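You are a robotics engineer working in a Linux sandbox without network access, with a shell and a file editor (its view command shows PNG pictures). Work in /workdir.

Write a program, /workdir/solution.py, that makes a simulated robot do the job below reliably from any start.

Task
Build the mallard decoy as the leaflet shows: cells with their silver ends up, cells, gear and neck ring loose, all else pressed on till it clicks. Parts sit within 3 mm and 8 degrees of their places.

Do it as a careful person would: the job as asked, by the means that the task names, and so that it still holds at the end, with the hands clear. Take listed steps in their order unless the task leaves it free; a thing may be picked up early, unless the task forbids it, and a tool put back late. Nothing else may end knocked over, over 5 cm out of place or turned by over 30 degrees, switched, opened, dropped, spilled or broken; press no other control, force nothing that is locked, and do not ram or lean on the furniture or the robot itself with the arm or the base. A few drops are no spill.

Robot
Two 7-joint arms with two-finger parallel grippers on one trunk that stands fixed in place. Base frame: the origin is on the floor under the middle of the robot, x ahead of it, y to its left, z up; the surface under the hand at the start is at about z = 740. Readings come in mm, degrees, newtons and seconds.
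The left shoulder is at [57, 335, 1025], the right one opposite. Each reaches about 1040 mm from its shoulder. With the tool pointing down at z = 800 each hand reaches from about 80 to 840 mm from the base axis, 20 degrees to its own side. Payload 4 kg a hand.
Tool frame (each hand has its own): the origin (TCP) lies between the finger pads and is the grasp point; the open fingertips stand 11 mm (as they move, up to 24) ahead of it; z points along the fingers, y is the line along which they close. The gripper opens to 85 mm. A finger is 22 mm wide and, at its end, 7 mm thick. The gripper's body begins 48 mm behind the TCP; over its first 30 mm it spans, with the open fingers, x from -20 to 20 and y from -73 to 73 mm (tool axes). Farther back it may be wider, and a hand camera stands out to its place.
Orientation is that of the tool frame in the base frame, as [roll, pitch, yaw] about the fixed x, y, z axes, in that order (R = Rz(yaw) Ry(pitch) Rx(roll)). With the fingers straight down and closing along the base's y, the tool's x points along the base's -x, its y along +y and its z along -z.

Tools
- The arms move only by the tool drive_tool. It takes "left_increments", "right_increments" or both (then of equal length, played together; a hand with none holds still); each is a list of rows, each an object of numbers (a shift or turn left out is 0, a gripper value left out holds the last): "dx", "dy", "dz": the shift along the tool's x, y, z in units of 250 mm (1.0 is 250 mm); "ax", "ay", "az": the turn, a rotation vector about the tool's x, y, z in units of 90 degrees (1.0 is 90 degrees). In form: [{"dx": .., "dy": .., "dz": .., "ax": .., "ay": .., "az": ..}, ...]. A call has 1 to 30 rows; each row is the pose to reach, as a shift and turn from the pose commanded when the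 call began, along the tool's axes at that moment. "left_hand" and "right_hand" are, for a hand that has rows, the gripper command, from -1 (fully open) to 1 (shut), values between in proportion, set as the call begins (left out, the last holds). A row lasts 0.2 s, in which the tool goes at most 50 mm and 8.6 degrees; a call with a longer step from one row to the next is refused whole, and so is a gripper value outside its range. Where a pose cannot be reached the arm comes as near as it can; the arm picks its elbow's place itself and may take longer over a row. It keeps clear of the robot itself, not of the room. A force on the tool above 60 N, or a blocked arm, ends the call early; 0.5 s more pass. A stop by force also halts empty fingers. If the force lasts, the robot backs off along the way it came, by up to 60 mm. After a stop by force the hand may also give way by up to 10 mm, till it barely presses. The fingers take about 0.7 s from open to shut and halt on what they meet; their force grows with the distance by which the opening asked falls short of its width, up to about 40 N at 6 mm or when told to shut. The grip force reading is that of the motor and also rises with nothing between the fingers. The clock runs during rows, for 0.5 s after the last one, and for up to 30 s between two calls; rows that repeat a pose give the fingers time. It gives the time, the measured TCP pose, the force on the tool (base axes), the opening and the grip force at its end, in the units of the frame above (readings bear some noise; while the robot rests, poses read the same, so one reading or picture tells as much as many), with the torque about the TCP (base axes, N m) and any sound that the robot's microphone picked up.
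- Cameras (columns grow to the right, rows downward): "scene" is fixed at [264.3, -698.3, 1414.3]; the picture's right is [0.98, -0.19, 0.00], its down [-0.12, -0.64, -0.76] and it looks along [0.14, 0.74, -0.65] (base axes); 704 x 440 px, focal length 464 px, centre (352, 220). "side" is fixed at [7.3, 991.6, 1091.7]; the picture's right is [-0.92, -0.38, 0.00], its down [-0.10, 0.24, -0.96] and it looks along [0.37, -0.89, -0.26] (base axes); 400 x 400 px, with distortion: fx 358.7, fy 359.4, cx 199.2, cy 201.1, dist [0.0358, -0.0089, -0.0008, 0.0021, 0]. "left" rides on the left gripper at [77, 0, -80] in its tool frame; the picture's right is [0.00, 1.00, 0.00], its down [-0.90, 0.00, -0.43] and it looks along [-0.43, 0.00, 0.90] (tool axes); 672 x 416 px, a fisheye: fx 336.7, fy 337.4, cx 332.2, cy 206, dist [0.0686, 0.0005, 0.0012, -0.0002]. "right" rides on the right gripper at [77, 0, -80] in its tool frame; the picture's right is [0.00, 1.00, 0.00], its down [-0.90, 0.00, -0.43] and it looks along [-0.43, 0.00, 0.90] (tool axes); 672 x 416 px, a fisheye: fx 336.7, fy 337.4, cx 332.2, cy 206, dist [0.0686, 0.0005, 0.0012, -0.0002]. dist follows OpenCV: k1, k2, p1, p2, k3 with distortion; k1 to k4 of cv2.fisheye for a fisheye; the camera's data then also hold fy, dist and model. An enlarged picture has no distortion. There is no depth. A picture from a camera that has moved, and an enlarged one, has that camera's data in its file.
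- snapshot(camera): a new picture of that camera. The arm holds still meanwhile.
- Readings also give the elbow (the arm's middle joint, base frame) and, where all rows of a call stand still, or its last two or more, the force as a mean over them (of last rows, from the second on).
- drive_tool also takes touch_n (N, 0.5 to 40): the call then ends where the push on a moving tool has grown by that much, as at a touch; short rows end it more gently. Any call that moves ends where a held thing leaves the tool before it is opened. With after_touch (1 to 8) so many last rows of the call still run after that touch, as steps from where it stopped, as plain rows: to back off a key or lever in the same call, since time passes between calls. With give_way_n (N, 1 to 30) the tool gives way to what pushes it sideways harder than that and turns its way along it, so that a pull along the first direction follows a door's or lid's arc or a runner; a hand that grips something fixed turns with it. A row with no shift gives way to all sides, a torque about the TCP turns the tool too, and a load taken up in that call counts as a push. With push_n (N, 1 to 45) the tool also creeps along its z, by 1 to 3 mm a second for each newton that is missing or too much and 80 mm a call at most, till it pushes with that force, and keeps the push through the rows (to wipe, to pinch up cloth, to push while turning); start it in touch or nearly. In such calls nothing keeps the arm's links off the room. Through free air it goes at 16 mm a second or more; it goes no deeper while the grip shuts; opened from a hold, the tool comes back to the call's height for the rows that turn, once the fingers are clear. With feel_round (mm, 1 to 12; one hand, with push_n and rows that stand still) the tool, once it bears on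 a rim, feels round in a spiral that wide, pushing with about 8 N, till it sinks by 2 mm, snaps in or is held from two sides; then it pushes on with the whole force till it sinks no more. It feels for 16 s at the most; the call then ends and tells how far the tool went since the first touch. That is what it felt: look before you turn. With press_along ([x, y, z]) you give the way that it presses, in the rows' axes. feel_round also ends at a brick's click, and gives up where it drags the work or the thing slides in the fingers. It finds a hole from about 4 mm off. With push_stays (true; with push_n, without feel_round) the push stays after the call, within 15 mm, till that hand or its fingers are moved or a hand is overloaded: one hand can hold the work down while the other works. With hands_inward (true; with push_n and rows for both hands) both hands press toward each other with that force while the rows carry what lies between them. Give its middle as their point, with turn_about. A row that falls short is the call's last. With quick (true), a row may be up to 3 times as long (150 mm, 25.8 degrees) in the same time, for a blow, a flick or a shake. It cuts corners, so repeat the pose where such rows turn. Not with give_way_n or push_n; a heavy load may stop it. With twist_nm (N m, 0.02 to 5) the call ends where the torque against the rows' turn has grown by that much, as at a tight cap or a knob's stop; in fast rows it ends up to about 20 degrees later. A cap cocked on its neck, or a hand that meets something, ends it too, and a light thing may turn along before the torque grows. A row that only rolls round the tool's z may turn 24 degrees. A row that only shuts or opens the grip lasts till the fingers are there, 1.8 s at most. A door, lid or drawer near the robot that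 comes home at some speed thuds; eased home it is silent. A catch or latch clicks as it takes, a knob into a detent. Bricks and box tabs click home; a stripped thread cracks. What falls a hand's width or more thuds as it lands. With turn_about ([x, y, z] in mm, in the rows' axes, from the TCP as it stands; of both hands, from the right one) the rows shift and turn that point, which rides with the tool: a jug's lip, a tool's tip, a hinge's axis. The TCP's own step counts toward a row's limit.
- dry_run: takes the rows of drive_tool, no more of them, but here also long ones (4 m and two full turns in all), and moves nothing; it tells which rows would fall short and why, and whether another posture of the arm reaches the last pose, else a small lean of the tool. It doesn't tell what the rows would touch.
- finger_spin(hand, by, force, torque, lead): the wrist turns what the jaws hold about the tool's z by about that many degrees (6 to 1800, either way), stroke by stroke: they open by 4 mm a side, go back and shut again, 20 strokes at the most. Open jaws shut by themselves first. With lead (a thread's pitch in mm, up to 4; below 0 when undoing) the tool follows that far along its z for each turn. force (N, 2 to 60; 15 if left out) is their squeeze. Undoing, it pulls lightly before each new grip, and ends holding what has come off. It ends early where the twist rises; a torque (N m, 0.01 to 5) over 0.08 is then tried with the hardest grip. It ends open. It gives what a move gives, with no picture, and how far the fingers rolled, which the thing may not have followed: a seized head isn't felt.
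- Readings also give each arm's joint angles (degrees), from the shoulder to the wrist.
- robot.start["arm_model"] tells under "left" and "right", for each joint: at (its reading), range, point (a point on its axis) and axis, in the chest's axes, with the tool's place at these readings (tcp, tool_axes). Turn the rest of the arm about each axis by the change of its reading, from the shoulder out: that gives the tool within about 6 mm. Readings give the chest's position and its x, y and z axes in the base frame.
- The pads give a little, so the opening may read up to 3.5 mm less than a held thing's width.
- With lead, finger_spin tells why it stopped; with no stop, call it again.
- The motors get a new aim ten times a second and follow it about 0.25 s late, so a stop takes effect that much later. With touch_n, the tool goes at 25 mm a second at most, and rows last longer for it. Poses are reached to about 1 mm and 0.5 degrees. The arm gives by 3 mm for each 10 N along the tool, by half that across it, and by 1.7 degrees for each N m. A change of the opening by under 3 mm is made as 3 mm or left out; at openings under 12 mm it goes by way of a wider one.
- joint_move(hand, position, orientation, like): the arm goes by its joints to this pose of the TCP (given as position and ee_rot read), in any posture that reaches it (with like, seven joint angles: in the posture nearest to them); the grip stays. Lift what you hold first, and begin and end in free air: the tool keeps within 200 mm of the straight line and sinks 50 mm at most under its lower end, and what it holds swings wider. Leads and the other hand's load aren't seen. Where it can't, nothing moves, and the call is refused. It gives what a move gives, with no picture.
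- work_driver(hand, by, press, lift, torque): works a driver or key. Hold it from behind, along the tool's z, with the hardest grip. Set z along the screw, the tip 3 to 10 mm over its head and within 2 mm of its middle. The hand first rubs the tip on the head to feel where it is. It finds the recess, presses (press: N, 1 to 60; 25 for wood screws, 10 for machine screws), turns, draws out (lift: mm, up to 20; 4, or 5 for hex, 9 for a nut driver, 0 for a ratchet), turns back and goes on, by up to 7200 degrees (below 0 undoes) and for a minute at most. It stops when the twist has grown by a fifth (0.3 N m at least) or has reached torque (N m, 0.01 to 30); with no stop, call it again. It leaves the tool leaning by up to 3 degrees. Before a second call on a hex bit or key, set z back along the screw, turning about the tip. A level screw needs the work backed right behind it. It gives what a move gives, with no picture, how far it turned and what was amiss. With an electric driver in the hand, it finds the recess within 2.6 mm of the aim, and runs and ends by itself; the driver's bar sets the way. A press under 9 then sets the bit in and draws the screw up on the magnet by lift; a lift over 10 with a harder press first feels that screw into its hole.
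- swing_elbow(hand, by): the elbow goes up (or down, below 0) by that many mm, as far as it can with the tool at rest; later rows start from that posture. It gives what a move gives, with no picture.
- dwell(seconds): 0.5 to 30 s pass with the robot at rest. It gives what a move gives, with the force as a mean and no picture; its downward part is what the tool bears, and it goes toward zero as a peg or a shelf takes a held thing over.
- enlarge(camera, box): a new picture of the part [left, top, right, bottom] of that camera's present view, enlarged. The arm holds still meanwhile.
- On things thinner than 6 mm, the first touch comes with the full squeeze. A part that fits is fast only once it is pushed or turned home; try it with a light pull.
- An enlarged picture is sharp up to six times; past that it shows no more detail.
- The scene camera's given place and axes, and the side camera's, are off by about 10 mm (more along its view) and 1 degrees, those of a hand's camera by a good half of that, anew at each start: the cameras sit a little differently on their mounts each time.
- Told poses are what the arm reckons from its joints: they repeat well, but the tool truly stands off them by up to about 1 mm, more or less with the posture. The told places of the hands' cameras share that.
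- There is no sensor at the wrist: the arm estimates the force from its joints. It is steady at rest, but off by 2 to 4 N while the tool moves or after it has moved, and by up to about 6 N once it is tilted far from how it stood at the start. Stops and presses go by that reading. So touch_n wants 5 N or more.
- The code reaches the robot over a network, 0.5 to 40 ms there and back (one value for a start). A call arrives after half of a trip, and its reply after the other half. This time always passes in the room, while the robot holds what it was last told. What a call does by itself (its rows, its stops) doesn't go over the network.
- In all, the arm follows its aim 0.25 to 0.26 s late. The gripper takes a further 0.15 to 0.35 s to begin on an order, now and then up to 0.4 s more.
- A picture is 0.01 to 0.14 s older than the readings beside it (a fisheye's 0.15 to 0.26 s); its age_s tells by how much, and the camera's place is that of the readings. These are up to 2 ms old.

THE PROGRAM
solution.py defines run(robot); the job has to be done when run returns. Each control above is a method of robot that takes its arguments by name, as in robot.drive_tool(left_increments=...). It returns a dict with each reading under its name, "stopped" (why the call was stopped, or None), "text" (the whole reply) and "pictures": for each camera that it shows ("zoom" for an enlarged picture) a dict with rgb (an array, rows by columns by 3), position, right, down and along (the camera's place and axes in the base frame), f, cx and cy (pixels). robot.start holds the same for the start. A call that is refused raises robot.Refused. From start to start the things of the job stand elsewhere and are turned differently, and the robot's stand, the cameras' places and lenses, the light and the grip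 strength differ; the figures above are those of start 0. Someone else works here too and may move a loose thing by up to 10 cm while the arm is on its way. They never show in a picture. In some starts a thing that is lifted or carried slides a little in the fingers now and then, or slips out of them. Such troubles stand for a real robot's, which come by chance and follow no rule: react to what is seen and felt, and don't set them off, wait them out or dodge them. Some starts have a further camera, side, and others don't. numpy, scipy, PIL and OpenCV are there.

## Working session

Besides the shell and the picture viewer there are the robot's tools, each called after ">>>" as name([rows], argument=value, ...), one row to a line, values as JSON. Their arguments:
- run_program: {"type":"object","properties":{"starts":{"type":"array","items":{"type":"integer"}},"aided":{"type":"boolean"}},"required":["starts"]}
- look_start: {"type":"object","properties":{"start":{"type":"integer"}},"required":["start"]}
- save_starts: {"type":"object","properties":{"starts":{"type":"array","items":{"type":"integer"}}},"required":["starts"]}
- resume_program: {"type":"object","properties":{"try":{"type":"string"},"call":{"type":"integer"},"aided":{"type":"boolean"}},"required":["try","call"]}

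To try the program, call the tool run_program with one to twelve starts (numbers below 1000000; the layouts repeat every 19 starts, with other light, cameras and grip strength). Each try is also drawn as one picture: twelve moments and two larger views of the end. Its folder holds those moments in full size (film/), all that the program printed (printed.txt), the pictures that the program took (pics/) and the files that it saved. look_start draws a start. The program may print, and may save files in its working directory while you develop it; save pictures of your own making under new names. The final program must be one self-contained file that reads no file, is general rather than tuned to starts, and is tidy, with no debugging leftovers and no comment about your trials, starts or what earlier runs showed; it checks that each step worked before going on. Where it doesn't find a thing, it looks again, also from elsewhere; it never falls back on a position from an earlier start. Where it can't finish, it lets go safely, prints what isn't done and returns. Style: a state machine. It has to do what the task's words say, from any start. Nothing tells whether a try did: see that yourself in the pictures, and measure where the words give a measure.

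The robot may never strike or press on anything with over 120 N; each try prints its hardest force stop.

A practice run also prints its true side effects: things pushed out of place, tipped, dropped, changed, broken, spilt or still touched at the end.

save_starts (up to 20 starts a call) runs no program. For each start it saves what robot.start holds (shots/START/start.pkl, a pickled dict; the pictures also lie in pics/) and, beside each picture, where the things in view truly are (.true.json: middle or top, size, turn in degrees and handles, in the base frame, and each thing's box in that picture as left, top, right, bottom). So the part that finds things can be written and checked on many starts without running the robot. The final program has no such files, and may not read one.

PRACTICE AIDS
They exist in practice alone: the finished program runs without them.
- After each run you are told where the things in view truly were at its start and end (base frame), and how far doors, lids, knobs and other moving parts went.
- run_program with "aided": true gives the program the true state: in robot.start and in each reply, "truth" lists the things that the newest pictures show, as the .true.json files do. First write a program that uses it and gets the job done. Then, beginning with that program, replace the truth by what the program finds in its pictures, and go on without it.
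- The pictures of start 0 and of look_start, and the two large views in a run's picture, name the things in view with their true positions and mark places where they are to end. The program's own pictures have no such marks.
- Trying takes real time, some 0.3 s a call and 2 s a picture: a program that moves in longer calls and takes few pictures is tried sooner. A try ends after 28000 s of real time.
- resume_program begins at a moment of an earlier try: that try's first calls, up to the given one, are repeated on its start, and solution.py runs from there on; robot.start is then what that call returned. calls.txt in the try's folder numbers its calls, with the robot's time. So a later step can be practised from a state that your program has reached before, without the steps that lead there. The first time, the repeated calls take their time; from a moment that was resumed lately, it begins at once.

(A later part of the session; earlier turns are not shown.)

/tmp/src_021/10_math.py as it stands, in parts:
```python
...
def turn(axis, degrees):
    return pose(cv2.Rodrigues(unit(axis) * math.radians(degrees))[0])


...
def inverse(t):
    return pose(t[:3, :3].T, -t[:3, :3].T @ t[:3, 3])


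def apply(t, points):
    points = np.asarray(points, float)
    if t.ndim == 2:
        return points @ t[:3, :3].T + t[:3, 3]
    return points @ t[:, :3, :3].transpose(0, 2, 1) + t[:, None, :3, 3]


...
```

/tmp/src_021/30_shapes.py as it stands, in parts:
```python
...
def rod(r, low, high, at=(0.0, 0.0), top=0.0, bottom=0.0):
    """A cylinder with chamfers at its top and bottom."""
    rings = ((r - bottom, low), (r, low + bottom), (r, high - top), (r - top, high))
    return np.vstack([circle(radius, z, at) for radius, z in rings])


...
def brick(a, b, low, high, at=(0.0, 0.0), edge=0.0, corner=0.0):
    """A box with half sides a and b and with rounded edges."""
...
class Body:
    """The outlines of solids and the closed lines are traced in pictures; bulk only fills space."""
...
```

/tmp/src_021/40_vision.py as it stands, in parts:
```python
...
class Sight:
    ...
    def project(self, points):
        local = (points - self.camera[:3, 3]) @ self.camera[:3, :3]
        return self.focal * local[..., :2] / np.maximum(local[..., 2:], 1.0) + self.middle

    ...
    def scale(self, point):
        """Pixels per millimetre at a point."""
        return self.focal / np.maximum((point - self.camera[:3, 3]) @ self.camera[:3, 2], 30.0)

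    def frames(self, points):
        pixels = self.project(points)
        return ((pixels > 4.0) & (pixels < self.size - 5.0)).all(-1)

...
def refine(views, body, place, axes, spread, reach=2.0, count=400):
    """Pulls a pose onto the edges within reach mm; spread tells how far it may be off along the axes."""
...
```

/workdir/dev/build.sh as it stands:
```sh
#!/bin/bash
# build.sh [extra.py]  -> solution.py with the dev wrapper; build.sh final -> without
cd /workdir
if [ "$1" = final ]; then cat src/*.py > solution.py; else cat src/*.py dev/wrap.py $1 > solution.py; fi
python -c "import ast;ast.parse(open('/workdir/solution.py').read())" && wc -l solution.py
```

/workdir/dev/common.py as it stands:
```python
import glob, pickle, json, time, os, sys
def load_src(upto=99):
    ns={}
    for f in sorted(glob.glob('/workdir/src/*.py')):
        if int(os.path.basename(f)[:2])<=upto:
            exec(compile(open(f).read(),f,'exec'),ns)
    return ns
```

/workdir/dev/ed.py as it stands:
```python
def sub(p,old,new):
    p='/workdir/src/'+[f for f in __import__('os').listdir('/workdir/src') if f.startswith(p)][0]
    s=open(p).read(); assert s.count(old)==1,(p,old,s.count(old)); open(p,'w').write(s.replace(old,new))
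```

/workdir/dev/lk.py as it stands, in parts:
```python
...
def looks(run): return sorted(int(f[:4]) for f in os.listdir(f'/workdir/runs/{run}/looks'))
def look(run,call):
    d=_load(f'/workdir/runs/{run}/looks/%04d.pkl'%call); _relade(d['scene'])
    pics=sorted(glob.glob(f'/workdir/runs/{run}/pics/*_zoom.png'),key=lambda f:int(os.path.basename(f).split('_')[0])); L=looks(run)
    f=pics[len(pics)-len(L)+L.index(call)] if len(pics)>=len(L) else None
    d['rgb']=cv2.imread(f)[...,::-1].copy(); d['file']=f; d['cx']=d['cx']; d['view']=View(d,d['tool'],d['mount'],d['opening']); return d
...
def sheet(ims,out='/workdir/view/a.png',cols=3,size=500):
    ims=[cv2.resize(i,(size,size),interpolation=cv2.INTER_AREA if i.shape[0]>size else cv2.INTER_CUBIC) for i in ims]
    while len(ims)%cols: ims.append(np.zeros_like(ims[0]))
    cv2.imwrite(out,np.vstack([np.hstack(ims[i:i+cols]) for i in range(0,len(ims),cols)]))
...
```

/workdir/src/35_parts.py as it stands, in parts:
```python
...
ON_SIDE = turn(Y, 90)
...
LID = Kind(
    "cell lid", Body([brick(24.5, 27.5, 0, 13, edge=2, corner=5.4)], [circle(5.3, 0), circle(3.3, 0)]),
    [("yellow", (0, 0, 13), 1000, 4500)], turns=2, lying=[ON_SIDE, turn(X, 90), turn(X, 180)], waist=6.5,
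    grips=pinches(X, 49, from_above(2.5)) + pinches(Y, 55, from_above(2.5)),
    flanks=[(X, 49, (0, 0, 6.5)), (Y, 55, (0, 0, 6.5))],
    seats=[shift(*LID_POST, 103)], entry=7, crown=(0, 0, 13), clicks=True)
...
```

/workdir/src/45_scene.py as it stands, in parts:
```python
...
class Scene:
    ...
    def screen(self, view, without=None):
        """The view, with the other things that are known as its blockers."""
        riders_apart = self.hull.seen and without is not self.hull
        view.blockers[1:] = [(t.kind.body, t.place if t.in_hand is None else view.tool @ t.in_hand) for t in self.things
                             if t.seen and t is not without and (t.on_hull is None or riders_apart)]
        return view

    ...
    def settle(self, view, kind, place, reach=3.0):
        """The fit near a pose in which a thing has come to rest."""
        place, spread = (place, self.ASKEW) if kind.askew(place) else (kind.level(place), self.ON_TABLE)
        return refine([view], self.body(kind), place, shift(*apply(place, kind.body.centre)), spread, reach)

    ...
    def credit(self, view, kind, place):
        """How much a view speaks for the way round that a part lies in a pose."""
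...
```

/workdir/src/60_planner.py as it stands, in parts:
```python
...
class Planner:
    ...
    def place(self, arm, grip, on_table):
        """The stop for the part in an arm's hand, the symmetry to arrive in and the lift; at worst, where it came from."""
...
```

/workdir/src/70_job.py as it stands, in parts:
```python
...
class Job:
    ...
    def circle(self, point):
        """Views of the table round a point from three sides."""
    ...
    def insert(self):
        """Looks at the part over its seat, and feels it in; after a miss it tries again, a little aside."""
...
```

```bash
cd /workdir && cat dev/ed.py dev/t21.py dev/t16.py dev/wrap.py dev/x0.py dev/x2.py dev/sm.sh; cat src/30_shapes.py
```

```text
def sub(p,old,new):
    p='/workdir/src/'+[f for f in __import__('os').listdir('/workdir/src') if f.startswith(p)][0]
    s=open(p).read(); assert s.count(old)==1,(p,old,s.count(old)); open(p,'w').write(s.replace(old,new))
# replay a search: t21.py RUN kind call... (views)
import sys; sys.path.insert(0,'/workdir/dev')
from lk import *
import lk,time
run=sys.argv[1]; kind=lk._KINDS[sys.argv[2]]; D=[look(run,int(c)) for c in sys.argv[3:]]
sc=D[-1]['scene']; views=[d['view'] for d in D]; t0=time.time()
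for v in views: sc.screen(v)
for i,v in enumerate(views):
    for f in sc.candidates(v,kind,0):
        if f.support>.48:
            o=[sc.settle(w,kind,kind.level(f.place),4.) for w in views if w is not v]
            print(i,apply(f.place,kind.body.centre).round(),'up%.0f'%f.place[2,2],'sup %.2f ev %.0f'%(f.support,f.evidence),'sum %.0f'%(f.evidence+sum(g.evidence for g in o)),' '.join('%.2f'%g.support for g in o if g.length))
for f in sc.strays(views,kind,D[-1]['point']): print('stray',apply(f.place,kind.body.centre).round(),f.place[2,:3],'%.2f %.0f'%(f.support,f.evidence))
print(time.time()-t0)
# replay of the inventory on logged survey views; laden hull detection on later views
import sys; sys.path.insert(0,'/workdir/dev')
from lk import *
import time
for run in sys.argv[1:]:
    job=state(run,'choose'); ref=job.scene; L=looks(run); n=int(os.path.basename(sorted(glob.glob(f'runs/{run}/states/*inventory*'))[0])[:4])
    D=[look(run,c) for c in L if c<=n]; views=[]
    for d in D:
        v=d['view']; v.camera=v.tool@[a for a in job.arms if a.hand==d['hand']][0].mount; views.append(v)
    sc=Scene(); t0=time.time(); sc.put(sc.hull,ref.hull.place); sc.find_leaflet(views)
    for kind in sorted({t.kind for t in sc.parts+sc.others},key=lambda k:-k.body.radius): sc.detect(views,kind)
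    out=[]
    if os.environ.get('ALL'): print([(t.kind.name,t.middle.round().tolist(),round(t.place[2,2],1)) for t in sc.things if t.seen])
    for t in sc.things:
        if not t.seen: out.append(t.kind.name+' MISSING'); continue
        u=min((u for u in ref.things if u.kind is t.kind and u.place is not None),key=lambda u:np.linalg.norm(u.middle-t.middle),default=None)
        if u is None: out.append(t.kind.name+' NEW'); continue
        e=np.linalg.norm(u.middle-t.middle); a=angle_between(u.place[:3,2],t.place[:3,2])
        if e>2 or a>5 or t.kind.token and t.kind is not CELL or t.kind.askew(t.place): out.append('%s %.0f %.0f c%.1f %s'%(t.kind.name,e,a,t.conviction,'ASKEW'*int(t.kind.askew(t.place))))
    print(run,'; '.join(out),'%.0fs'%(time.time()-t0),flush=True)


# ======================= development wrapper (not part of the final file) =======================
import pickle, time, os, io, traceback, json
np.set_printoptions(precision=2, suppress=True, linewidth=220)
_LOG = open('log.txt', 'a'); _T0 = time.time(); _CPU0 = time.process_time()
def log(*a): print(*a, file=_LOG, flush=True)
_G = globals()
_KINDS = {k.name: k for k in (HULL, BLOCK, TIN, LEAFLET, *[k for s in STEPS for k in s])}
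_IDS = {}
for _n, _k in _KINDS.items():
    _IDS[('kind', _n)] = _k; _IDS[('body', _n)] = _k.body
    for _i, _s in enumerate(_k.seats): _IDS[('seat', _n, _i)] = _s
for _n in ('Job', 'Arm', 'Scene', 'Thing', 'Stop', 'Grip', 'Kinematics', 'Fit'): _IDS[('class', _n)] = _G[_n]
_REV = {id(v): k for k, v in _IDS.items()}
class _P(pickle.Pickler):
    def persistent_id(self, o):
        if isinstance(o, _Spy): return ('robot',)
        if id(o) in _REV: return _REV[id(o)]
        if isinstance(o, (Body, View, Terrain)): return ('none',)
class _U(pickle.Unpickler):
    robot = None
    def persistent_load(self, k): return self.robot if k == ('robot',) else None if k == ('none',) else _IDS[k]
def _dump(o, f):
    with open(f, 'wb') as h: _P(h).dump(o)
def _load(f, robot=None):
    u = _U(open(f, 'rb')); u.robot = robot; return u.load()
def _relade(scene):
    scene.laden_hull = HULL.body.carrying([(t.kind.body, t.on_hull) for t in scene.riders])
class _Spy:
    def __init__(self, robot, calls=0):
        self._r, self.calls, self.start, self.Refused, self.clock, self.truth = robot, calls, robot.start, robot.Refused, robot.start['clock'], None
    def __getattr__(self, name):
        f = getattr(self._r, name)
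        def call(**k):
            try: r = f(**k)
            except self.Refused as e:
                log('   REFUSED', name, e); raise
            self.calls += 1; self.clock = r.get('clock', self.clock)
            if r.get('truth'): self.truth = r['truth']
            if name in ('drive_tool', 'joint_move'):
                h = k.get('hand') or ('left' if 'left_increments' in k else 'right')
                extra = [l for l in r['text'].split('\n') if not l.startswith(('left', 'right', 'clock', 'chest', 'stopped')) and l.strip()]
                log('   %d %s %s n%d' % (self.calls, name[0], h[0], len(k.get(h + '_increments', ()))), 'T' if 'touch_n' in k else '', np.array(r[h + '_position']), 'F', np.array(r[h + '_contact_force']),
                    'w', r[h + '_gripper_width'], (r['stopped'] or '')[:90], [e[:160] for e in extra] or '')
            return r
        return call
_refine = refine
_last = {}
def _spyfit(name):
    f = getattr(Scene, name)
    def g(self, view, thing, *a):
        t = self.hull if name == 'follow_hull' else thing
        before = t.in_hand if name == 'follow_load' else t.place
        fits = []
        def r(*a, **k):
            fits.append(_refine(*a, **k)); return fits[-1]
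        old = _G['refine']; _G['refine'] = r
        try: out = f(self, view, thing, *a)
        finally: _G['refine'] = old
        after = t.in_hand if name == 'follow_load' else t.place
        d = np.r_[after[:3, 3] - before[:3, 3], to_step(after @ inverse(before))[3:]]
        if name == 'follow_rider': d = to_step(inverse(_last['job'].stop.place @ _last['job'].goal) @ t.on_hull)
        log('    ', name, t.kind.name, out, d, ' '.join('%.2f/%.2f/%.0f' % (x.support, x.share, x.length) for x in fits[:4]))
        return out
    setattr(Scene, name, g)
for _n in ('follow', 'follow_hull', 'follow_load', 'follow_rider'): _spyfit(_n)
_detect = Scene.detect
def _detect2(self, views, kind, slack=0.0, around=None):
    miss = [t for t in self.things if t.kind is kind and not t.seen and t.on_table]; t0 = time.process_time(); fits = []
    def tb(*a):
        fits.append(_tumble(*a)); return fits[-1]
    _G['tumble'] = tb
    _detect(self, views, kind, slack, around)
    if self.borders is not None:
        for t in miss:
            log('     DETECT', kind.name, t.seen, *(('askew' if kind.askew(t.place) else 'level', t.middle, 'up', t.place[2, :3], 'in hull', apply(inverse(self.hull.place), t.middle)) if t.seen else ()),
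                'strays', ' '.join('%.2f/%.0f' % (f.support, f.evidence) for f in fits), 'cpu %.0f' % (time.process_time() - t0))
_tumble = tumble; Scene.detect = _detect2
_photo = Arm.photograph
def _photograph(self, point, radius):
    v = _photo(self, point, radius); job = _last['job']; os.makedirs('looks', exist_ok=True)
    _dump(dict(scene=job.scene, tool=v.tool, mount=self.mount, hand=self.hand, opening=round(self.width), f=v.focal, cx=v.middle[0] + .5, cy=v.middle[1] + .5,
               state=_last['state'], part=job.part, point=point, stop=job.stop, goal=job.goal, truth=self.robot.truth), 'looks/%04d.pkl' % self.robot.calls)
    log('   %d look r%.0f' % (self.robot.calls, radius), point)
    return v
Arm.photograph = _photograph
_reckon = Arm.reckon
def _reckon2(self):
    d = (self.tool - self.aim)[:3, 3]; _reckon(self)
    if np.linalg.norm(d) > 1.3: log('     MISS', d)
Arm.reckon = _reckon2
_feel = Arm.feel
def _feel2(self, goal, *a, **k):
    out = _feel(self, goal, *a, **k); job = _last['job']
    if self.load is not None and job.stop is not None and _last['state'] not in ('carry', 'choose', 'grasp'):
        log('     felt: height %.1f' % job.height(), 'off', (self.tool - job.placing(0))[:2, 3])
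    return out
Arm.feel = _feel2
_press = Arm.press
def _press2(self, *a, **k):
    out = _press(self, *a, **k); job = _last['job']
    log('     pressed', out, 'height %.1f' % job.height() if self.load is not None else '')
    return out
Arm.press = _press2
def run(robot):
    spy = _Spy(robot); name = 'survey'
    if robot.start['clock'] < 1: job = Job(spy)
    else:
        cands = [f for f in sorted(os.listdir(RESUME[0] + '/states')) if int(f[:4]) == RESUME[1]]
        job, name = _load(RESUME[0] + '/states/' + cands[0], spy); spy.calls = RESUME[1]; _relade(job.scene); PATCH and PATCH(job, robot); log('resumed', cands[0])
    _last['job'] = job; os.makedirs('states', exist_ok=True); state = getattr(job, name); n = 0; t = time.process_time()
    try:
        while state is not None:
            name = _last['state'] = state.__name__; n += 1
            if HOOK: state = HOOK(job, state) or state; name = _last['state'] = state.__name__
            _dump((job, name), 'states/%04d_%03d_%s.pkl' % (spy.calls, n, name))
            log('%s %s call %d clock %.0f real %.0f cpu %.0f' % (name.upper(), job.part.kind.name if job.part else '', spy.calls, spy.clock, time.time() - _T0, time.process_time() - _CPU0),
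                '%s w%d lean %.0f' % (job.arm.hand, job.grip.width, angle_between((job.part.place @ job.grip.tool)[:3, 2], -Z)) if name == 'approach' else
                'lift %.1f' % job.lift if name in ('insert', 'set_down') else '')
            state = state()
    except Exception:
        log(traceback.format_exc()); print(traceback.format_exc()[-700:])
    print('done', sum(p.seat is not None for p in job.scene.parts), 'attempts', [p.attempts for p in job.scene.parts], 'clock %.0f real %.0f cpu %.0f' % (spy.clock, time.time() - _T0, time.process_time() - _CPU0))
RESUME = None
HOOK = None
PATCH = None
def HOOK(job, state):
    if job.part is not None and job.part.attempts > 8 and job.part.seat is None and state.__name__ == 'choose': return job.give_up
# dev only: lets parts fall on purpose, to practise the recovery
_rng = None; _dropped = {}
def HOOK(job, state):
    global _rng
    part, arm = job.part, job.arm
    if _rng is None: _rng = np.random.default_rng(int(abs(arm.tool[0, 3]) * 1000) + SEED)
    if part is not None and part.attempts > 9 and part.seat is None and state.__name__ == 'choose': return job.give_up
    if state.__name__ == 'carry' and id(part) not in _dropped and job.holding():
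        _dropped[id(part)] = 1
        if _rng.random() > CHANCE.get(part.kind.name, 0.5): return
        spot = apply(job.scene.hull.place, (_rng.uniform(-125, 110), _rng.uniform(-60, 60), 0))
        tool = shift(*(spot - arm.tool[:3, 3])) @ arm.tool
        tool = arm.raised(tool, job.scene.terrain(), arm.cloud())
        if not arm.reaches(tool)[0]: log('HOOK out of reach'); return
        job.go(tool); log('HOOK drop', part.kind.name, apply(inverse(job.scene.hull.place), arm.tool[:3, 3]))
        arm.set_opening(min(arm.width + 20, 85)); arm.set_opening(0.0)
SEED = 1
CHANCE = {'cell': 0.6, 'cell lid': 1, 'motor': 1, 'receiver': 1, 'gear': 0.7, 'back': 0.5, 'neck ring': 0.5, 'tail': 1, 'head': 0.7, 'left wing': 0.7, 'right wing': 0.7}
#!/bin/bash
# sm.sh run : one line per part with its states and notable events
python3 - "$@" <<'P'
import sys,re
for run in sys.argv[1:]:
    print('==',run); cur=None; out=''; F=0
    for l in open(f'/workdir/runs/{run}/log.txt'):
        m=re.match(r'([A-Z_]+) (.*?) ?call (\d+) clock (\d+)(.*)',l)
        if m:
            st,part,call=m.group(1).lower(),m.group(2),m.group(3)
            if st=='choose': out+=' |'; continue
            if part!=cur or (part=='cell' and st=='approach' and 'check' in out.split('|')[-2]): print(out); out=f'{part}@{call}:'; cur=part
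            x=re.search(r'(left|right) w(\d+) lean (\d+)',l); y=re.search(r'lift (\S+)',l)
            out+=' '+({'approach':'A','grasp':'G','carry':'C','insert':'I','release':'R','check':'K','press':'P','set_down':'D'}.get(st,st.upper()+'@'+call))
            if x: out+=f'({x.group(1)[0]}{x.group(2)}/{x.group(3)})'
            if y and float(y.group(1)): out+='^%.0f'%float(y.group(1))
            state=st; continue
        m=re.search(r'F \[ *(\S+) +(\S+) +(\S+) *\]',l)
        if m:
            if 'heard' in l: out+=' %s@%.0fN'%(re.search(r"heard: ([^']*)",l).group(1)[:30],max(F,float(m.group(3))))
            F=float(m.group(3))
            if ' j ' in l[:12]: out+=' J'
            if 'stopped' in l and 'changed by as much' not in l: out+=' !'+l.split()[0]+l[l.index('stopped')+7:][:70].strip()
            elif 'stopped' in l and state not in ('insert','press','set_down','tow'): out+=' !touch'+l.split()[0]
        m=re.search(r'(felt:|pressed None) height (\S+)',l)
        if m and float(m.group(2))<40 and (m.group(1)!='felt:' or 'T' ): 
            if m.group(1)=='felt:': felt=m.group(2); n=out.rstrip(); out=re.sub(r' h[-\d.]+$','',n)+' h'+felt
            else: out+=' p'+m.group(2)
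        m=re.search(r'follow_(load|hull|rider) .* False',l)
        if m: out+=' no-'+m.group(1)
        m=re.search(r'follow_load .* True \[(.*?)\]',l)
        if m:
            v=[abs(float(a)) for a in m.group(1).split()]
            if max(v[:3])>2 or max(v[3:])>4: out+=' slid(%.0f,%.0f)'%(max(v[:3]),max(v[3:]))
        m=re.search(r'follow ([a-z ]*) True \[(.*?)\]',l)
        if m:
            v=[abs(float(a)) for a in m.group(2).split()]
            if max(v[:3])>8: out+=' moved(%s,%.0f)'%(m.group(1),max(v[:3]))
        m=re.search(r'DETECT (.*?) (True|False) (askew|level)?',l)
        if m: out+=' <%s%s>'%(m.group(3) or 'none', ' z%.0f up%.1f'%(float(re.findall(r'\[(.*?)\]',l)[2].split()[2]),float(re.findall(r'\[(.*?)\]',l)[1].split()[2])) if m.group(3) else '')
        if l.startswith('HOOK'): out+=' *'+l.split()[1]
        if 'REFUSED' in l or 'Error' in l: out+=' '+l.strip()[:100]
    print(out)
P
# ----------------------------------------------------------------------------
# Shapes: a body is a set of convex solids, with lines that show on their faces
# ----------------------------------------------------------------------------


def oval(a, b, z, at=(0.0, 0.0), sides=32, power=2.0):
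    t = np.arange(sides) * 2 * np.pi / sides
    c, s = np.cos(t), np.sin(t)
    r = (np.abs(c) ** power + np.abs(s) ** power) ** (-1.0 / power)
    return np.column_stack([at[0] + a * r * c, at[1] + b * r * s, np.full(sides, float(z))])


def circle(r, z, at=(0.0, 0.0)):
    return oval(r, r, z, at)


def oblong(a, b, z, at=(0.0, 0.0), corner=0.0):
    """A rectangle with half sides a and b."""
    t = np.radians(np.linspace(0.0, 90.0, 5) if corner else np.zeros(1))
    quarters = [(sx * (a - corner) + corner * np.cos(t + k * np.pi / 2),
                 sy * (b - corner) + corner * np.sin(t + k * np.pi / 2))
                for k, (sx, sy) in enumerate(((1, 1), (-1, 1), (-1, -1), (1, -1)))]
    x, y = np.concatenate(quarters, 1)
    return np.column_stack([at[0] + x, at[1] + y, np.full(len(x), float(z))])


def rod(r, low, high, at=(0.0, 0.0), top=0.0, bottom=0.0):
    """A cylinder with chamfers at its top and bottom."""
    rings = ((r - bottom, low), (r, low + bottom), (r, high - top), (r - top, high))
    return np.vstack([circle(radius, z, at) for radius, z in rings])


def peg(half, low, high, at, top):
    return np.vstack([oblong(half, half, low, at), oblong(half, half, high - top, at),
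                      oblong(half - top, half - top, high, at)])


def brick(a, b, low, high, at=(0.0, 0.0), edge=0.0, corner=0.0):
    """A box with half sides a and b and with rounded edges."""
    corner = max(corner, edge)
    rings = []
    for t in np.radians((0.0, 45.0, 90.0) if edge else (0.0,)):
        inset, rise = edge * (1 - math.cos(t)), edge * (1 - math.sin(t))
        rings += [oblong(a - inset, b - inset, z, at, corner - inset + 1e-9 * bool(corner))
                  for z in (low + rise, high - rise)]
    return np.vstack(rings)


def slab(corners, thickness, edge):
    """A plate on a convex outline in the x-y plane, with rounded edges."""
    ball = egg(edge, edge, edge, (0.0, 0.0, 0.0), sides=8)
    inner = [(x, y, z) for x, y in corners for z in (edge - thickness / 2, thickness / 2 - edge)]
    return (np.array(inner)[:, None] + ball).reshape(-1, 3)


def egg(a, b, c, centre, low=-90.0, high=90.0, sides=24, power=2.0):
    """An ellipsoid between two latitudes."""
    latitudes = np.radians(np.linspace(low, high, sides // 2 + 1))
    return np.vstack([oval(a * math.cos(t), b * math.cos(t), c * math.sin(t), sides=sides, power=power)
                      for t in latitudes]) + centre


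def box(xs, ys, zs):
    return np.array([(x, y, z) for x in xs for y in ys for z in zs], float)


def skin(solids, pitch):
    """Points all over the surfaces of convex solids, about pitch apart."""
    points = []
    for solid in solids:
        triangles = solid[ConvexHull(solid).simplices]
        longest = np.linalg.norm(triangles - np.roll(triangles, 1, 1), axis=2).max(1)
        steps = np.ceil(longest / pitch).astype(int)
        for n in np.unique(steps):
            i, j = np.triu_indices(n + 1)
            points.append((np.column_stack([i, j - i, n - j]) / n @ triangles[steps == n]).reshape(-1, 3))
    points = np.vstack([*solids, *points])
    voxels = np.floor(points / pitch).astype(np.int64) @ [1 << 40, 1 << 20, 1]
    return points[np.unique(voxels, return_index=True)[1]]


class Body:
    """The outlines of solids and the closed lines are traced in pictures; bulk only fills space."""

    def __init__(self, solids, lines=(), bulk=(), roughness=0.12):
        self.pieces, self.roughness = (solids, lines), roughness
        pieces = [np.asarray(p, float) for p in (*solids, *lines)]
        self.vertices = np.vstack(pieces) if pieces else np.zeros((0, 3))
        ends = np.cumsum([len(p) for p in pieces], dtype=int)
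        loops = [np.arange(end - len(p), end) for p, end in zip(pieces, ends)]
        self.outlines, self.lines = loops[:len(solids)], loops[len(solids):]
        self.solids = [np.asarray(p, float) for p in (*solids, *bulk)]
        planes = [np.unique(ConvexHull(p).equations.round(5), axis=0) for p in self.solids]
        self.planes = np.vstack(planes).astype(np.float32)
        self.first_planes = np.cumsum([0] + [len(p) for p in planes[:-1]])
        self.points = np.vstack(self.solids)
        self.centre = (self.points.min(0) + self.points.max(0)) / 2
        self.radius = np.linalg.norm(self.points - self.centre, axis=1).max()

    def carrying(self, loads):
        """This body with other bodies, at poses in its frame, as its bulk."""
        return Body(*self.pieces, [apply(place, solid) for body, place in loads for solid in body.solids])

    @cached_property
    def skin(self):
        return skin(self.solids, 1.3)

    @cached_property
    def cloud(self):
        return skin(self.solids, 8.0)

    def hides(self, eye, points, margin=-0.12):
        """Whether the body lies between the eye and each point (all in the body's frame)."""
        height = (self.planes[:, :3] @ eye + self.planes[:, 3] - margin).astype(np.float32)
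        slope = (points - eye).astype(np.float32) @ self.planes[:, :3].T
        slope[slope == 0] = 1e-9
        crossing = -height / slope
        enter = np.maximum.reduceat(np.where(slope < 0, crossing, 0.0), self.first_planes, 1)
        leave = np.minimum.reduceat(np.where(slope > 0, crossing, 1.0), self.first_planes, 1)
        return (np.maximum(enter, 0.0) < np.minimum(leave, 1.0)).any(1)

    def distance(self, points):
        """A lower bound of each point's distance from the body, below 0 inside it."""
        heights = points.astype(np.float32) @ self.planes[:, :3].T + self.planes[:, 3]
        return np.maximum.reduceat(heights, self.first_planes, 1).min(1)
```

```bash
cd /workdir && python - <<'E'
import sys; sys.path.insert(0,'dev')
from ed import sub
sub('35','[circle(5.3, 0), circle(3.3, 0)]','[circle(3.3, 1.7)]')
E
dev/build.sh dev/x0.py; cat dev/lk.py; python dev/t21.py 020_start9 "cell lid" 275 278 281; python dev/t16.py 021_start40 021_start29
```

```text
2113 solution.py
# helpers to replay looks: L=look(run,call) -> dict with view, scene
import sys; sys.path.insert(0,'/workdir/dev')
from common import *
_ns=load_src(89); os.chdir('/tmp'); exec(compile(open('/workdir/dev/wrap.py').read().split('_refine = refine')[0],'wrap','exec'),_ns); os.chdir('/workdir'); globals().update(_ns)
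np.set_printoptions(precision=2,suppress=True,linewidth=200)
_load=_ns['_load']; _relade=_ns['_relade']
def state(run,pat):
    job,name=_load(sorted(glob.glob(f'/workdir/runs/{run}/states/*{pat}*'))[0]); _relade(job.scene); return job
def looks(run): return sorted(int(f[:4]) for f in os.listdir(f'/workdir/runs/{run}/looks'))
def look(run,call):
    d=_load(f'/workdir/runs/{run}/looks/%04d.pkl'%call); _relade(d['scene'])
    pics=sorted(glob.glob(f'/workdir/runs/{run}/pics/*_zoom.png'),key=lambda f:int(os.path.basename(f).split('_')[0])); L=looks(run)
    f=pics[len(pics)-len(L)+L.index(call)] if len(pics)>=len(L) else None
    d['rgb']=cv2.imread(f)[...,::-1].copy(); d['file']=f; d['cx']=d['cx']; d['view']=View(d,d['tool'],d['mount'],d['opening']); return d
def overlay(view,items,n=1500,z=1.0,crop=False,draw=True):
    im=cv2.resize(view.rgb[...,::-1],None,fx=z,fy=z,interpolation=cv2.INTER_CUBIC); allp=[]
    for body,place in items:
        if not len(body.vertices): continue
        pts,nm,*_=trace(view,body,place,n)
        for u,v in (view.project(pts)+.5)*z-.5:
            if draw: cv2.circle(im,(int(round(u)),int(round(v))),0,(255,0,255),-1)
            allp.append((u,v))
    if crop and allp:
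        a=np.array(allp); c=(a.min(0)+a.max(0))/2; r=(a.max(0)-a.min(0)).max()/2+20
        im=cv2.getRectSubPix(im,(int(2*r),int(2*r)),tuple(c))
    return im
def sheet(ims,out='/workdir/view/a.png',cols=3,size=500):
    ims=[cv2.resize(i,(size,size),interpolation=cv2.INTER_AREA if i.shape[0]>size else cv2.INTER_CUBIC) for i in ims]
    while len(ims)%cols: ims.append(np.zeros_like(ims[0]))
    cv2.imwrite(out,np.vstack([np.hstack(ims[i:i+cols]) for i in range(0,len(ims),cols)]))
def whole(d,n=500):
    v,sc=d['view'],d['scene']; im=v.rgb[...,::-1].copy()
    for t in sc.things:
        if t.place is None or t is sc.leaflet: continue
        sc.screen(v,t); pts=trace(v,sc.body(t.kind),t.place if t.in_hand is None else v.tool@t.in_hand,n)[0]
        for u,w in v.project(pts): cv2.circle(im,(int(round(u)),int(round(w))),0,(255,0,255) if t.seen else (0,255,0),-1)
    return im
if __name__=='__main__':
    run=sys.argv[1]; ims=[]
    for c in sys.argv[2:]:
        d=look(run,abs(int(c))); im=whole(d) if int(c)>0 else d['rgb'][...,::-1].copy(); cv2.putText(im,'%s %s'%(c,d['state']),(4,20),0,.7,(255,0,0),2); ims.append(im)
    sheet(ims,cols=min(len(ims),2 if len(ims)<=4 else 3),size=672 if len(ims)<=4 else 480)
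0 [ 522. -266.  746.] up1 sup 0.74 ev 51 sum 228 0.91 0.86
0 [ 522. -266.  746.] up-1 sup 0.74 ev 51 sum 226 0.89 0.87
stray [ 524. -272.  769.] [0.12 0.77 0.63] 0.48 17
stray [ 523. -266.  746.] [0.07 0.18 0.98] 0.82 212
stray [ 319. -212.  755.] [-0.49  0.85  0.2 ] 0.54 14
15.839094161987305
021_start40 motor 0 0 c2.0 ; receiver 0 0 c1.1  32s
021_start29 cell 8 0 c2.3 ; cell MISSING; motor 2 3 c17.3 ; receiver 1 0 c0.4  20s
```

```bash
cd /workdir && python - <<'E'
import sys; sys.path.insert(0,'dev')
from lk import *
ims=[]
for c in (275,278,281):
    d=look('020_start9',c); v=d['view']; p=v.project(np.array([522,-266,746.])); s=v.scale(np.array([522,-266,746.]))
    ims.append(cv2.getRectSubPix(v.rgb[...,::-1].copy(),(int(90*s),int(90*s)),tuple(map(float,p))))
for c in looks('020_start9'):
    if 281<c<330:
        d=look('020_start9',c); v=d['view']; q=np.array([522,-266,746.])
        if v.frames(q) and len(ims)<6:
            p=v.project(q); s=v.scale(q); ims.append(cv2.getRectSubPix(v.rgb[...,::-1].copy(),(int(90*s),int(90*s)),tuple(map(float,p))))
sheet(ims,size=330)
E
```

```text
(no output)
```

View /workdir/view/a.png

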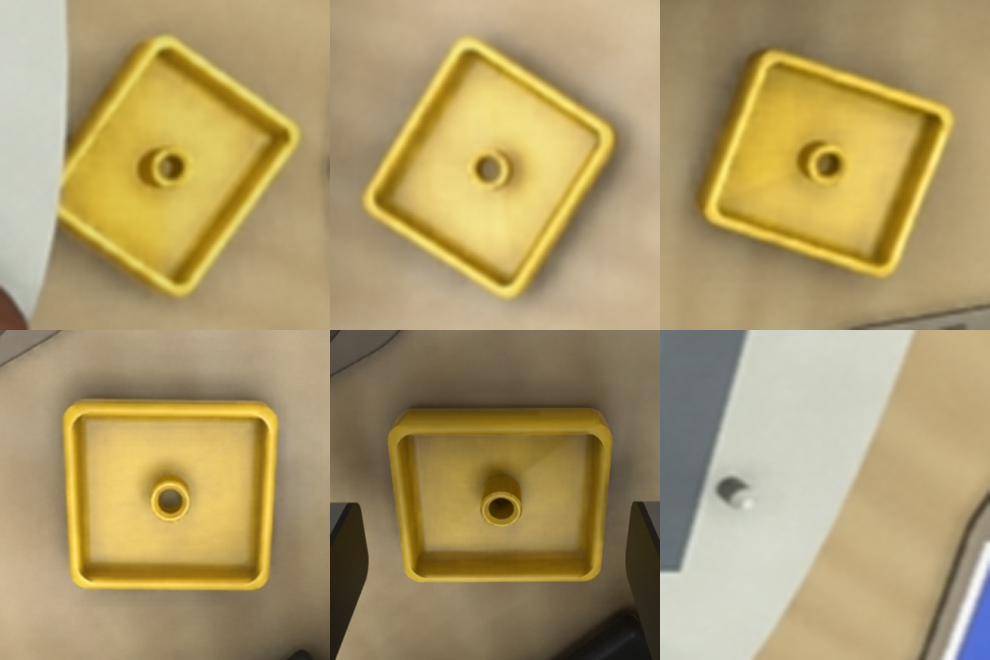

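```bash
cd /workdir && python - <<'E'
import sys; sys.path.insert(0,'dev')
from ed import sub
sub('35','''    "cell lid", Body([brick(24.5, 27.5, 0, 13, edge=2, corner=5.4)], [circle(3.3, 1.7)]),
    [("yellow", (0, 0, 13), 1000, 4500)], turns=2, lying=[ON_SIDE, turn(X, 90), turn(X, 180)], waist=6.5,
''','''    "cell lid", Body([brick(24.5, 27.5, 0, 13, edge=2, corner=5.4)]),
    [("yellow", (0, 0, 13), 1000, 4500)], turns=2, lying=[ON_SIDE, turn(X, 90), turn(X, 180)],
    waist=6.5, hollow=Body([], [circle(3.3, 1.7)], [rod(5.3, 1.7, 11)]),
''')
sub('35','''    token: tuple = None   # a colour, and points just under its surface, that tell the ends apart if its edges don't
''','''    token: tuple = None   # a colour, and points just under its surface, that tell the ends apart
    hollow: Body = None   # or else what shows inside it from below
''')
sub('45','''        if kind.token is None:
            return refine([view], kind.body, place, place, self.IN_HAND, 1.0).evidence / 20.0
        colour, marks = kind.token
        eye, points = apply(inverse(place), view.camera[:3, 3]), apply(place, marks)
''','''        eye = apply(inverse(place), view.camera[:3, 3])
        if kind.token is None:
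            return refine([view], kind.hollow, place, place, self.IN_SEAT, 1.0).evidence / 5.0 if eye[2] < 0.0 else 0.0
        colour, marks = kind.token
        points = apply(place, marks)
''')
E
dev/build.sh dev/x0.py; python - <<'E'
import sys; sys.path.insert(0,'/workdir/dev')
from lk import *
for run,cs in (('020_start9',[c for c in looks('020_start9') if 270<c<300]),('021_start40',looks('021_start40')[:40]),('021_start29',looks('021_start29')[:40])):
    ref=None
    for c in cs[::-1]:
        d=look(run,c); sc=d['scene']; lid=[t for t in sc.parts if t.kind is LID][0]
        if lid.seen and lid.on_table: ref=lid.place; break
    out=[]
    for c in cs:
        d=look(run,c); sc=d['scene']; v=d['view']; lid=[t for t in sc.parts if t.kind is LID][0]
        if v.frames(ref[:3,3]):
            sc.screen(v,lid); f=sc.settle(v,LID,ref,5)
            if f.support>.5: out.append('%d: %.1f/%.1f'%(c,sc.credit(v,LID,f.place),sc.credit(v,LID,f.place@LID.end_for_end)))
    print(run,'ref up',ref[2,2].round(),out)
E
```

```text
2116 solution.py
020_start9 ref up 1.0 ['275: 0.0/1.8', '278: 0.0/2.2', '281: 0.0/2.1', '285: 0.0/2.0', '289: 0.0/-0.3']
021_start40 ref up 1.0 ['5: 0.0/-1.6', '8: 0.0/-1.8', '168: 0.0/-1.6', '172: 0.0/-0.8', '175: 0.0/-1.8', '179: 0.0/-1.7', '182: 0.0/-1.5', '186: 0.0/-1.2']
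021_start29 ref up 1.0 ['4: 0.0/-1.7', '7: 0.0/-1.6', '42: 0.0/-1.8', '127: 0.0/-1.8', '131: 0.0/-0.9', '152: 0.0/-1.6', '156: 0.0/-1.7']
```

```bash
cd /workdir && dev/sm.sh 021_start36 | cut -c1-900; grep -n "DETECT" runs/021_start*/log.txt | cut -c1-220; cat dev/t22.py
```

```text
== 021_start36

@0: SURVEY@0 CALIBRATE@15 CALIBRATE@27 CALIBRATE@40 INVENTORY@40 |
cell@40: A(l14/0) G C I h1.4 R K | A(l14/0) G C I h0.7 R K | A(r14/15) G C I^1 h31.3 slid(3,4) h23.7 | C slid(23,25) I h16.2 p16.1 R K P K no-rider no-rider no-rider | <none> <askew z90 up-0.8>
hull@186: A(l24/0) G DRAG@195 |
cell@202: A(r14/34) | <none> <none> <none> <level z7 up-0.0> A(r14/60) G <none> | <none> <none> <askew z29 up-0.9> A(l14/0) G C I^14 h24.6 | C I^1 h0.6 R K | TOW@322 GIVE_UP@322 FINISH@322
runs/021_start26/log.txt:160:     DETECT cell True level [300.83 510.35 764.46] up [-0.  0.  1.] in hull [465.8  238.46  24.44] strays  cpu 0
runs/021_start29/log.txt:205:     DETECT cell lid True level [361.33 425.25 745.37] up [ 0. -0.  1.] in hull [ 162.44 -549.72    5.78] strays  cpu 2
runs/021_start30/log.txt:165:     DETECT cell True level [365.88 502.21 764.88] up [0. 0. 1.] in hull [-463.37 -190.64   24.94] strays 0.74/145 cpu 4
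runs/021_start30/log.txt:667:     DETECT head True level [ 635.45 -237.83  757.24] up [-0.18  0.98  0.1 ] in hull [279.95  67.99  17.27] strays  cpu 2
runs/021_start30/log.txt:702:     DETECT head True level [ 643.66 -265.37  770.93] up [0. 0. 1.] in hull [307.6   75.81  30.96] strays  cpu 2
runs/021_start31/log.txt:602:     DETECT head True level [ 608.84 -374.04  771.23] up [0. 0. 1.] in hull [-515.62  -85.09   30.89] strays  cpu 2
runs/021_start34/log.txt:321:     DETECT receiver True level [ 488.58 -310.43  760.5 ] up [-0.02 -0.01  1.  ] in hull [ -32.18 -316.19   20.4 ] strays 0.90/157 cpu 9
runs/021_start35/log.txt:476:     DETECT gear True level [464.34  44.3  744.8 ] up [-0.  0.  1.] in hull [ -6.67 213.29   4.91] strays 0.79/136 0.77/129 0.55/28 0.56/32 cpu 15
runs/021_start35/log.txt:672:     DETECT head False strays  cpu 0
runs/021_start35/log.txt:689:     DETECT head True level [579.84  48.64 771.75] up [ 0. -0.  1.] in hull [ 98.66 262.29  31.74] strays 0.76/304 0.34/-81 cpu 25
runs/021_start36/log.txt:261:     DETECT cell False strays  cpu 0
runs/021_start36/log.txt:279:     DETECT cell True askew [568.94 -18.63 829.89] up [-0.52 -0.14 -0.84] in hull [-37.8   19.95  89.59] strays 0.60/21 cpu 5
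runs/021_start36/log.txt:336:     DETECT cell False strays 0.78/30 cpu 5
runs/021_start36/log.txt:355:     DETECT cell False strays 0.77/23 cpu 5
runs/021_start36/log.txt:378:     DETECT cell False strays  cpu 0
runs/021_start36/log.txt:403:     DETECT cell True level [ 245.38 -528.19  746.88] up [-1. -0. -0.] in hull [545.    94.26   6.58] strays  cpu 0
runs/021_start36/log.txt:412:     DETECT cell False strays  cpu 0
runs/021_start36/log.txt:429:     DETECT cell False strays  cpu 0
runs/021_start36/log.txt:447:     DETECT cell False strays  cpu 0
runs/021_start36/log.txt:466:     DETECT cell True askew [ 812.09 -555.38  769.54] up [-0.5  -0.04 -0.87] in hull [302.54 607.21  29.03] strays 0.93/25 0.86/27 cpu 6
runs/021_start37/log.txt:476:     DETECT back True level [609.   377.99 777.17] up [ 0. -0.  1.] in hull [275.57   4.41  37.17] strays  cpu 0
runs/021_start37/log.txt:651:     DETECT head True level [ 365.91 -119.48  771.19] up [0. 0. 1.] in hull [-262.69  132.36   31.25] strays  cpu 2
runs/021_start40/log.txt:274:     DETECT cell lid True level [579.31 432.05 746.09] up [-0.  0.  1.] in hull [  46.42 -615.45    6.14] strays  cpu 2
# consistency of in-hand fits between the carry look and the insert look, for several variants
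import sys; sys.path.insert(0,'/workdir/dev')
from lk import *
import copy,collections,pickle
from lk import _load
def blank(view,sc,part):
    v=copy.copy(view); mask=np.ones(view.tensor.shape[:2],np.float32)
    for t in (sc.hull,*sc.riders):
        sc.screen(view,t); pts=trace(view,sc.body(t.kind),t.place,4000 if t is sc.hull else 400)[0]
        for u,w in view.project(pts): cv2.circle(mask,(int(round(u)),int(round(w))),4,0,-1)
    v.tensor=view.tensor*cv2.GaussianBlur(mask,(0,0),1.0)[...,None]; v.coarse_maps={}; v.blockers=list(view.blockers); return v
VAR={'old':(1.5,(1.2,.4,.6,1,2,1),0),'r.6':(.6,(1.2,.4,.6,1,2,1),0),'tight':(.8,(.5,.25,.3,.2,.25,.2),0),'tighter':(.8,(.3,.15,.15,.08,.08,.08),0),'blank':(1.5,(1.2,.4,.6,1,2,1),1),'blanktight':(.8,(.5,.25,.3,.2,.25,.2),1)}
R=collections.defaultdict(list)
for run in sys.argv[2:]:
    L=looks(run); prev=None; last=None
    for c in L:
        d=_load(f'/workdir/runs/{run}/looks/%04d.pkl'%c)
        if d['state']=='carry' and last=='grasp': prev=c
        elif d['state']=='insert' and prev:
            a,b=look(run,prev),look(run,c); prior=a['part'].in_hand; kind=a['part'].kind; prev=None
            for x in (a,b):
                sc=x['scene']; x['part'].in_hand=prior; sc.follow_hull(x['view'],x['point']); x['blank']=blank(x['view'],sc,x['part'])
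            for name,(reach,spread,bl) in VAR.items():
                out=[]
                for x in (a,b):
                    v=x['scene'].screen(x['blank' if bl else 'view'],x['part'])
                    f=refine([v],kind.body,v.tool@prior,v.tool,spread,reach,700); out.append((inverse(v.tool)@f.place,f.support))
                R[kind.name,name].append((run,c,to_step(inverse(out[0][0])@out[1][0]),to_step(inverse(prior)@out[1][0]),out[0][1],out[1][1]))
        last=d['state']
pickle.dump(dict(R),open(sys.argv[1],'wb'))
```

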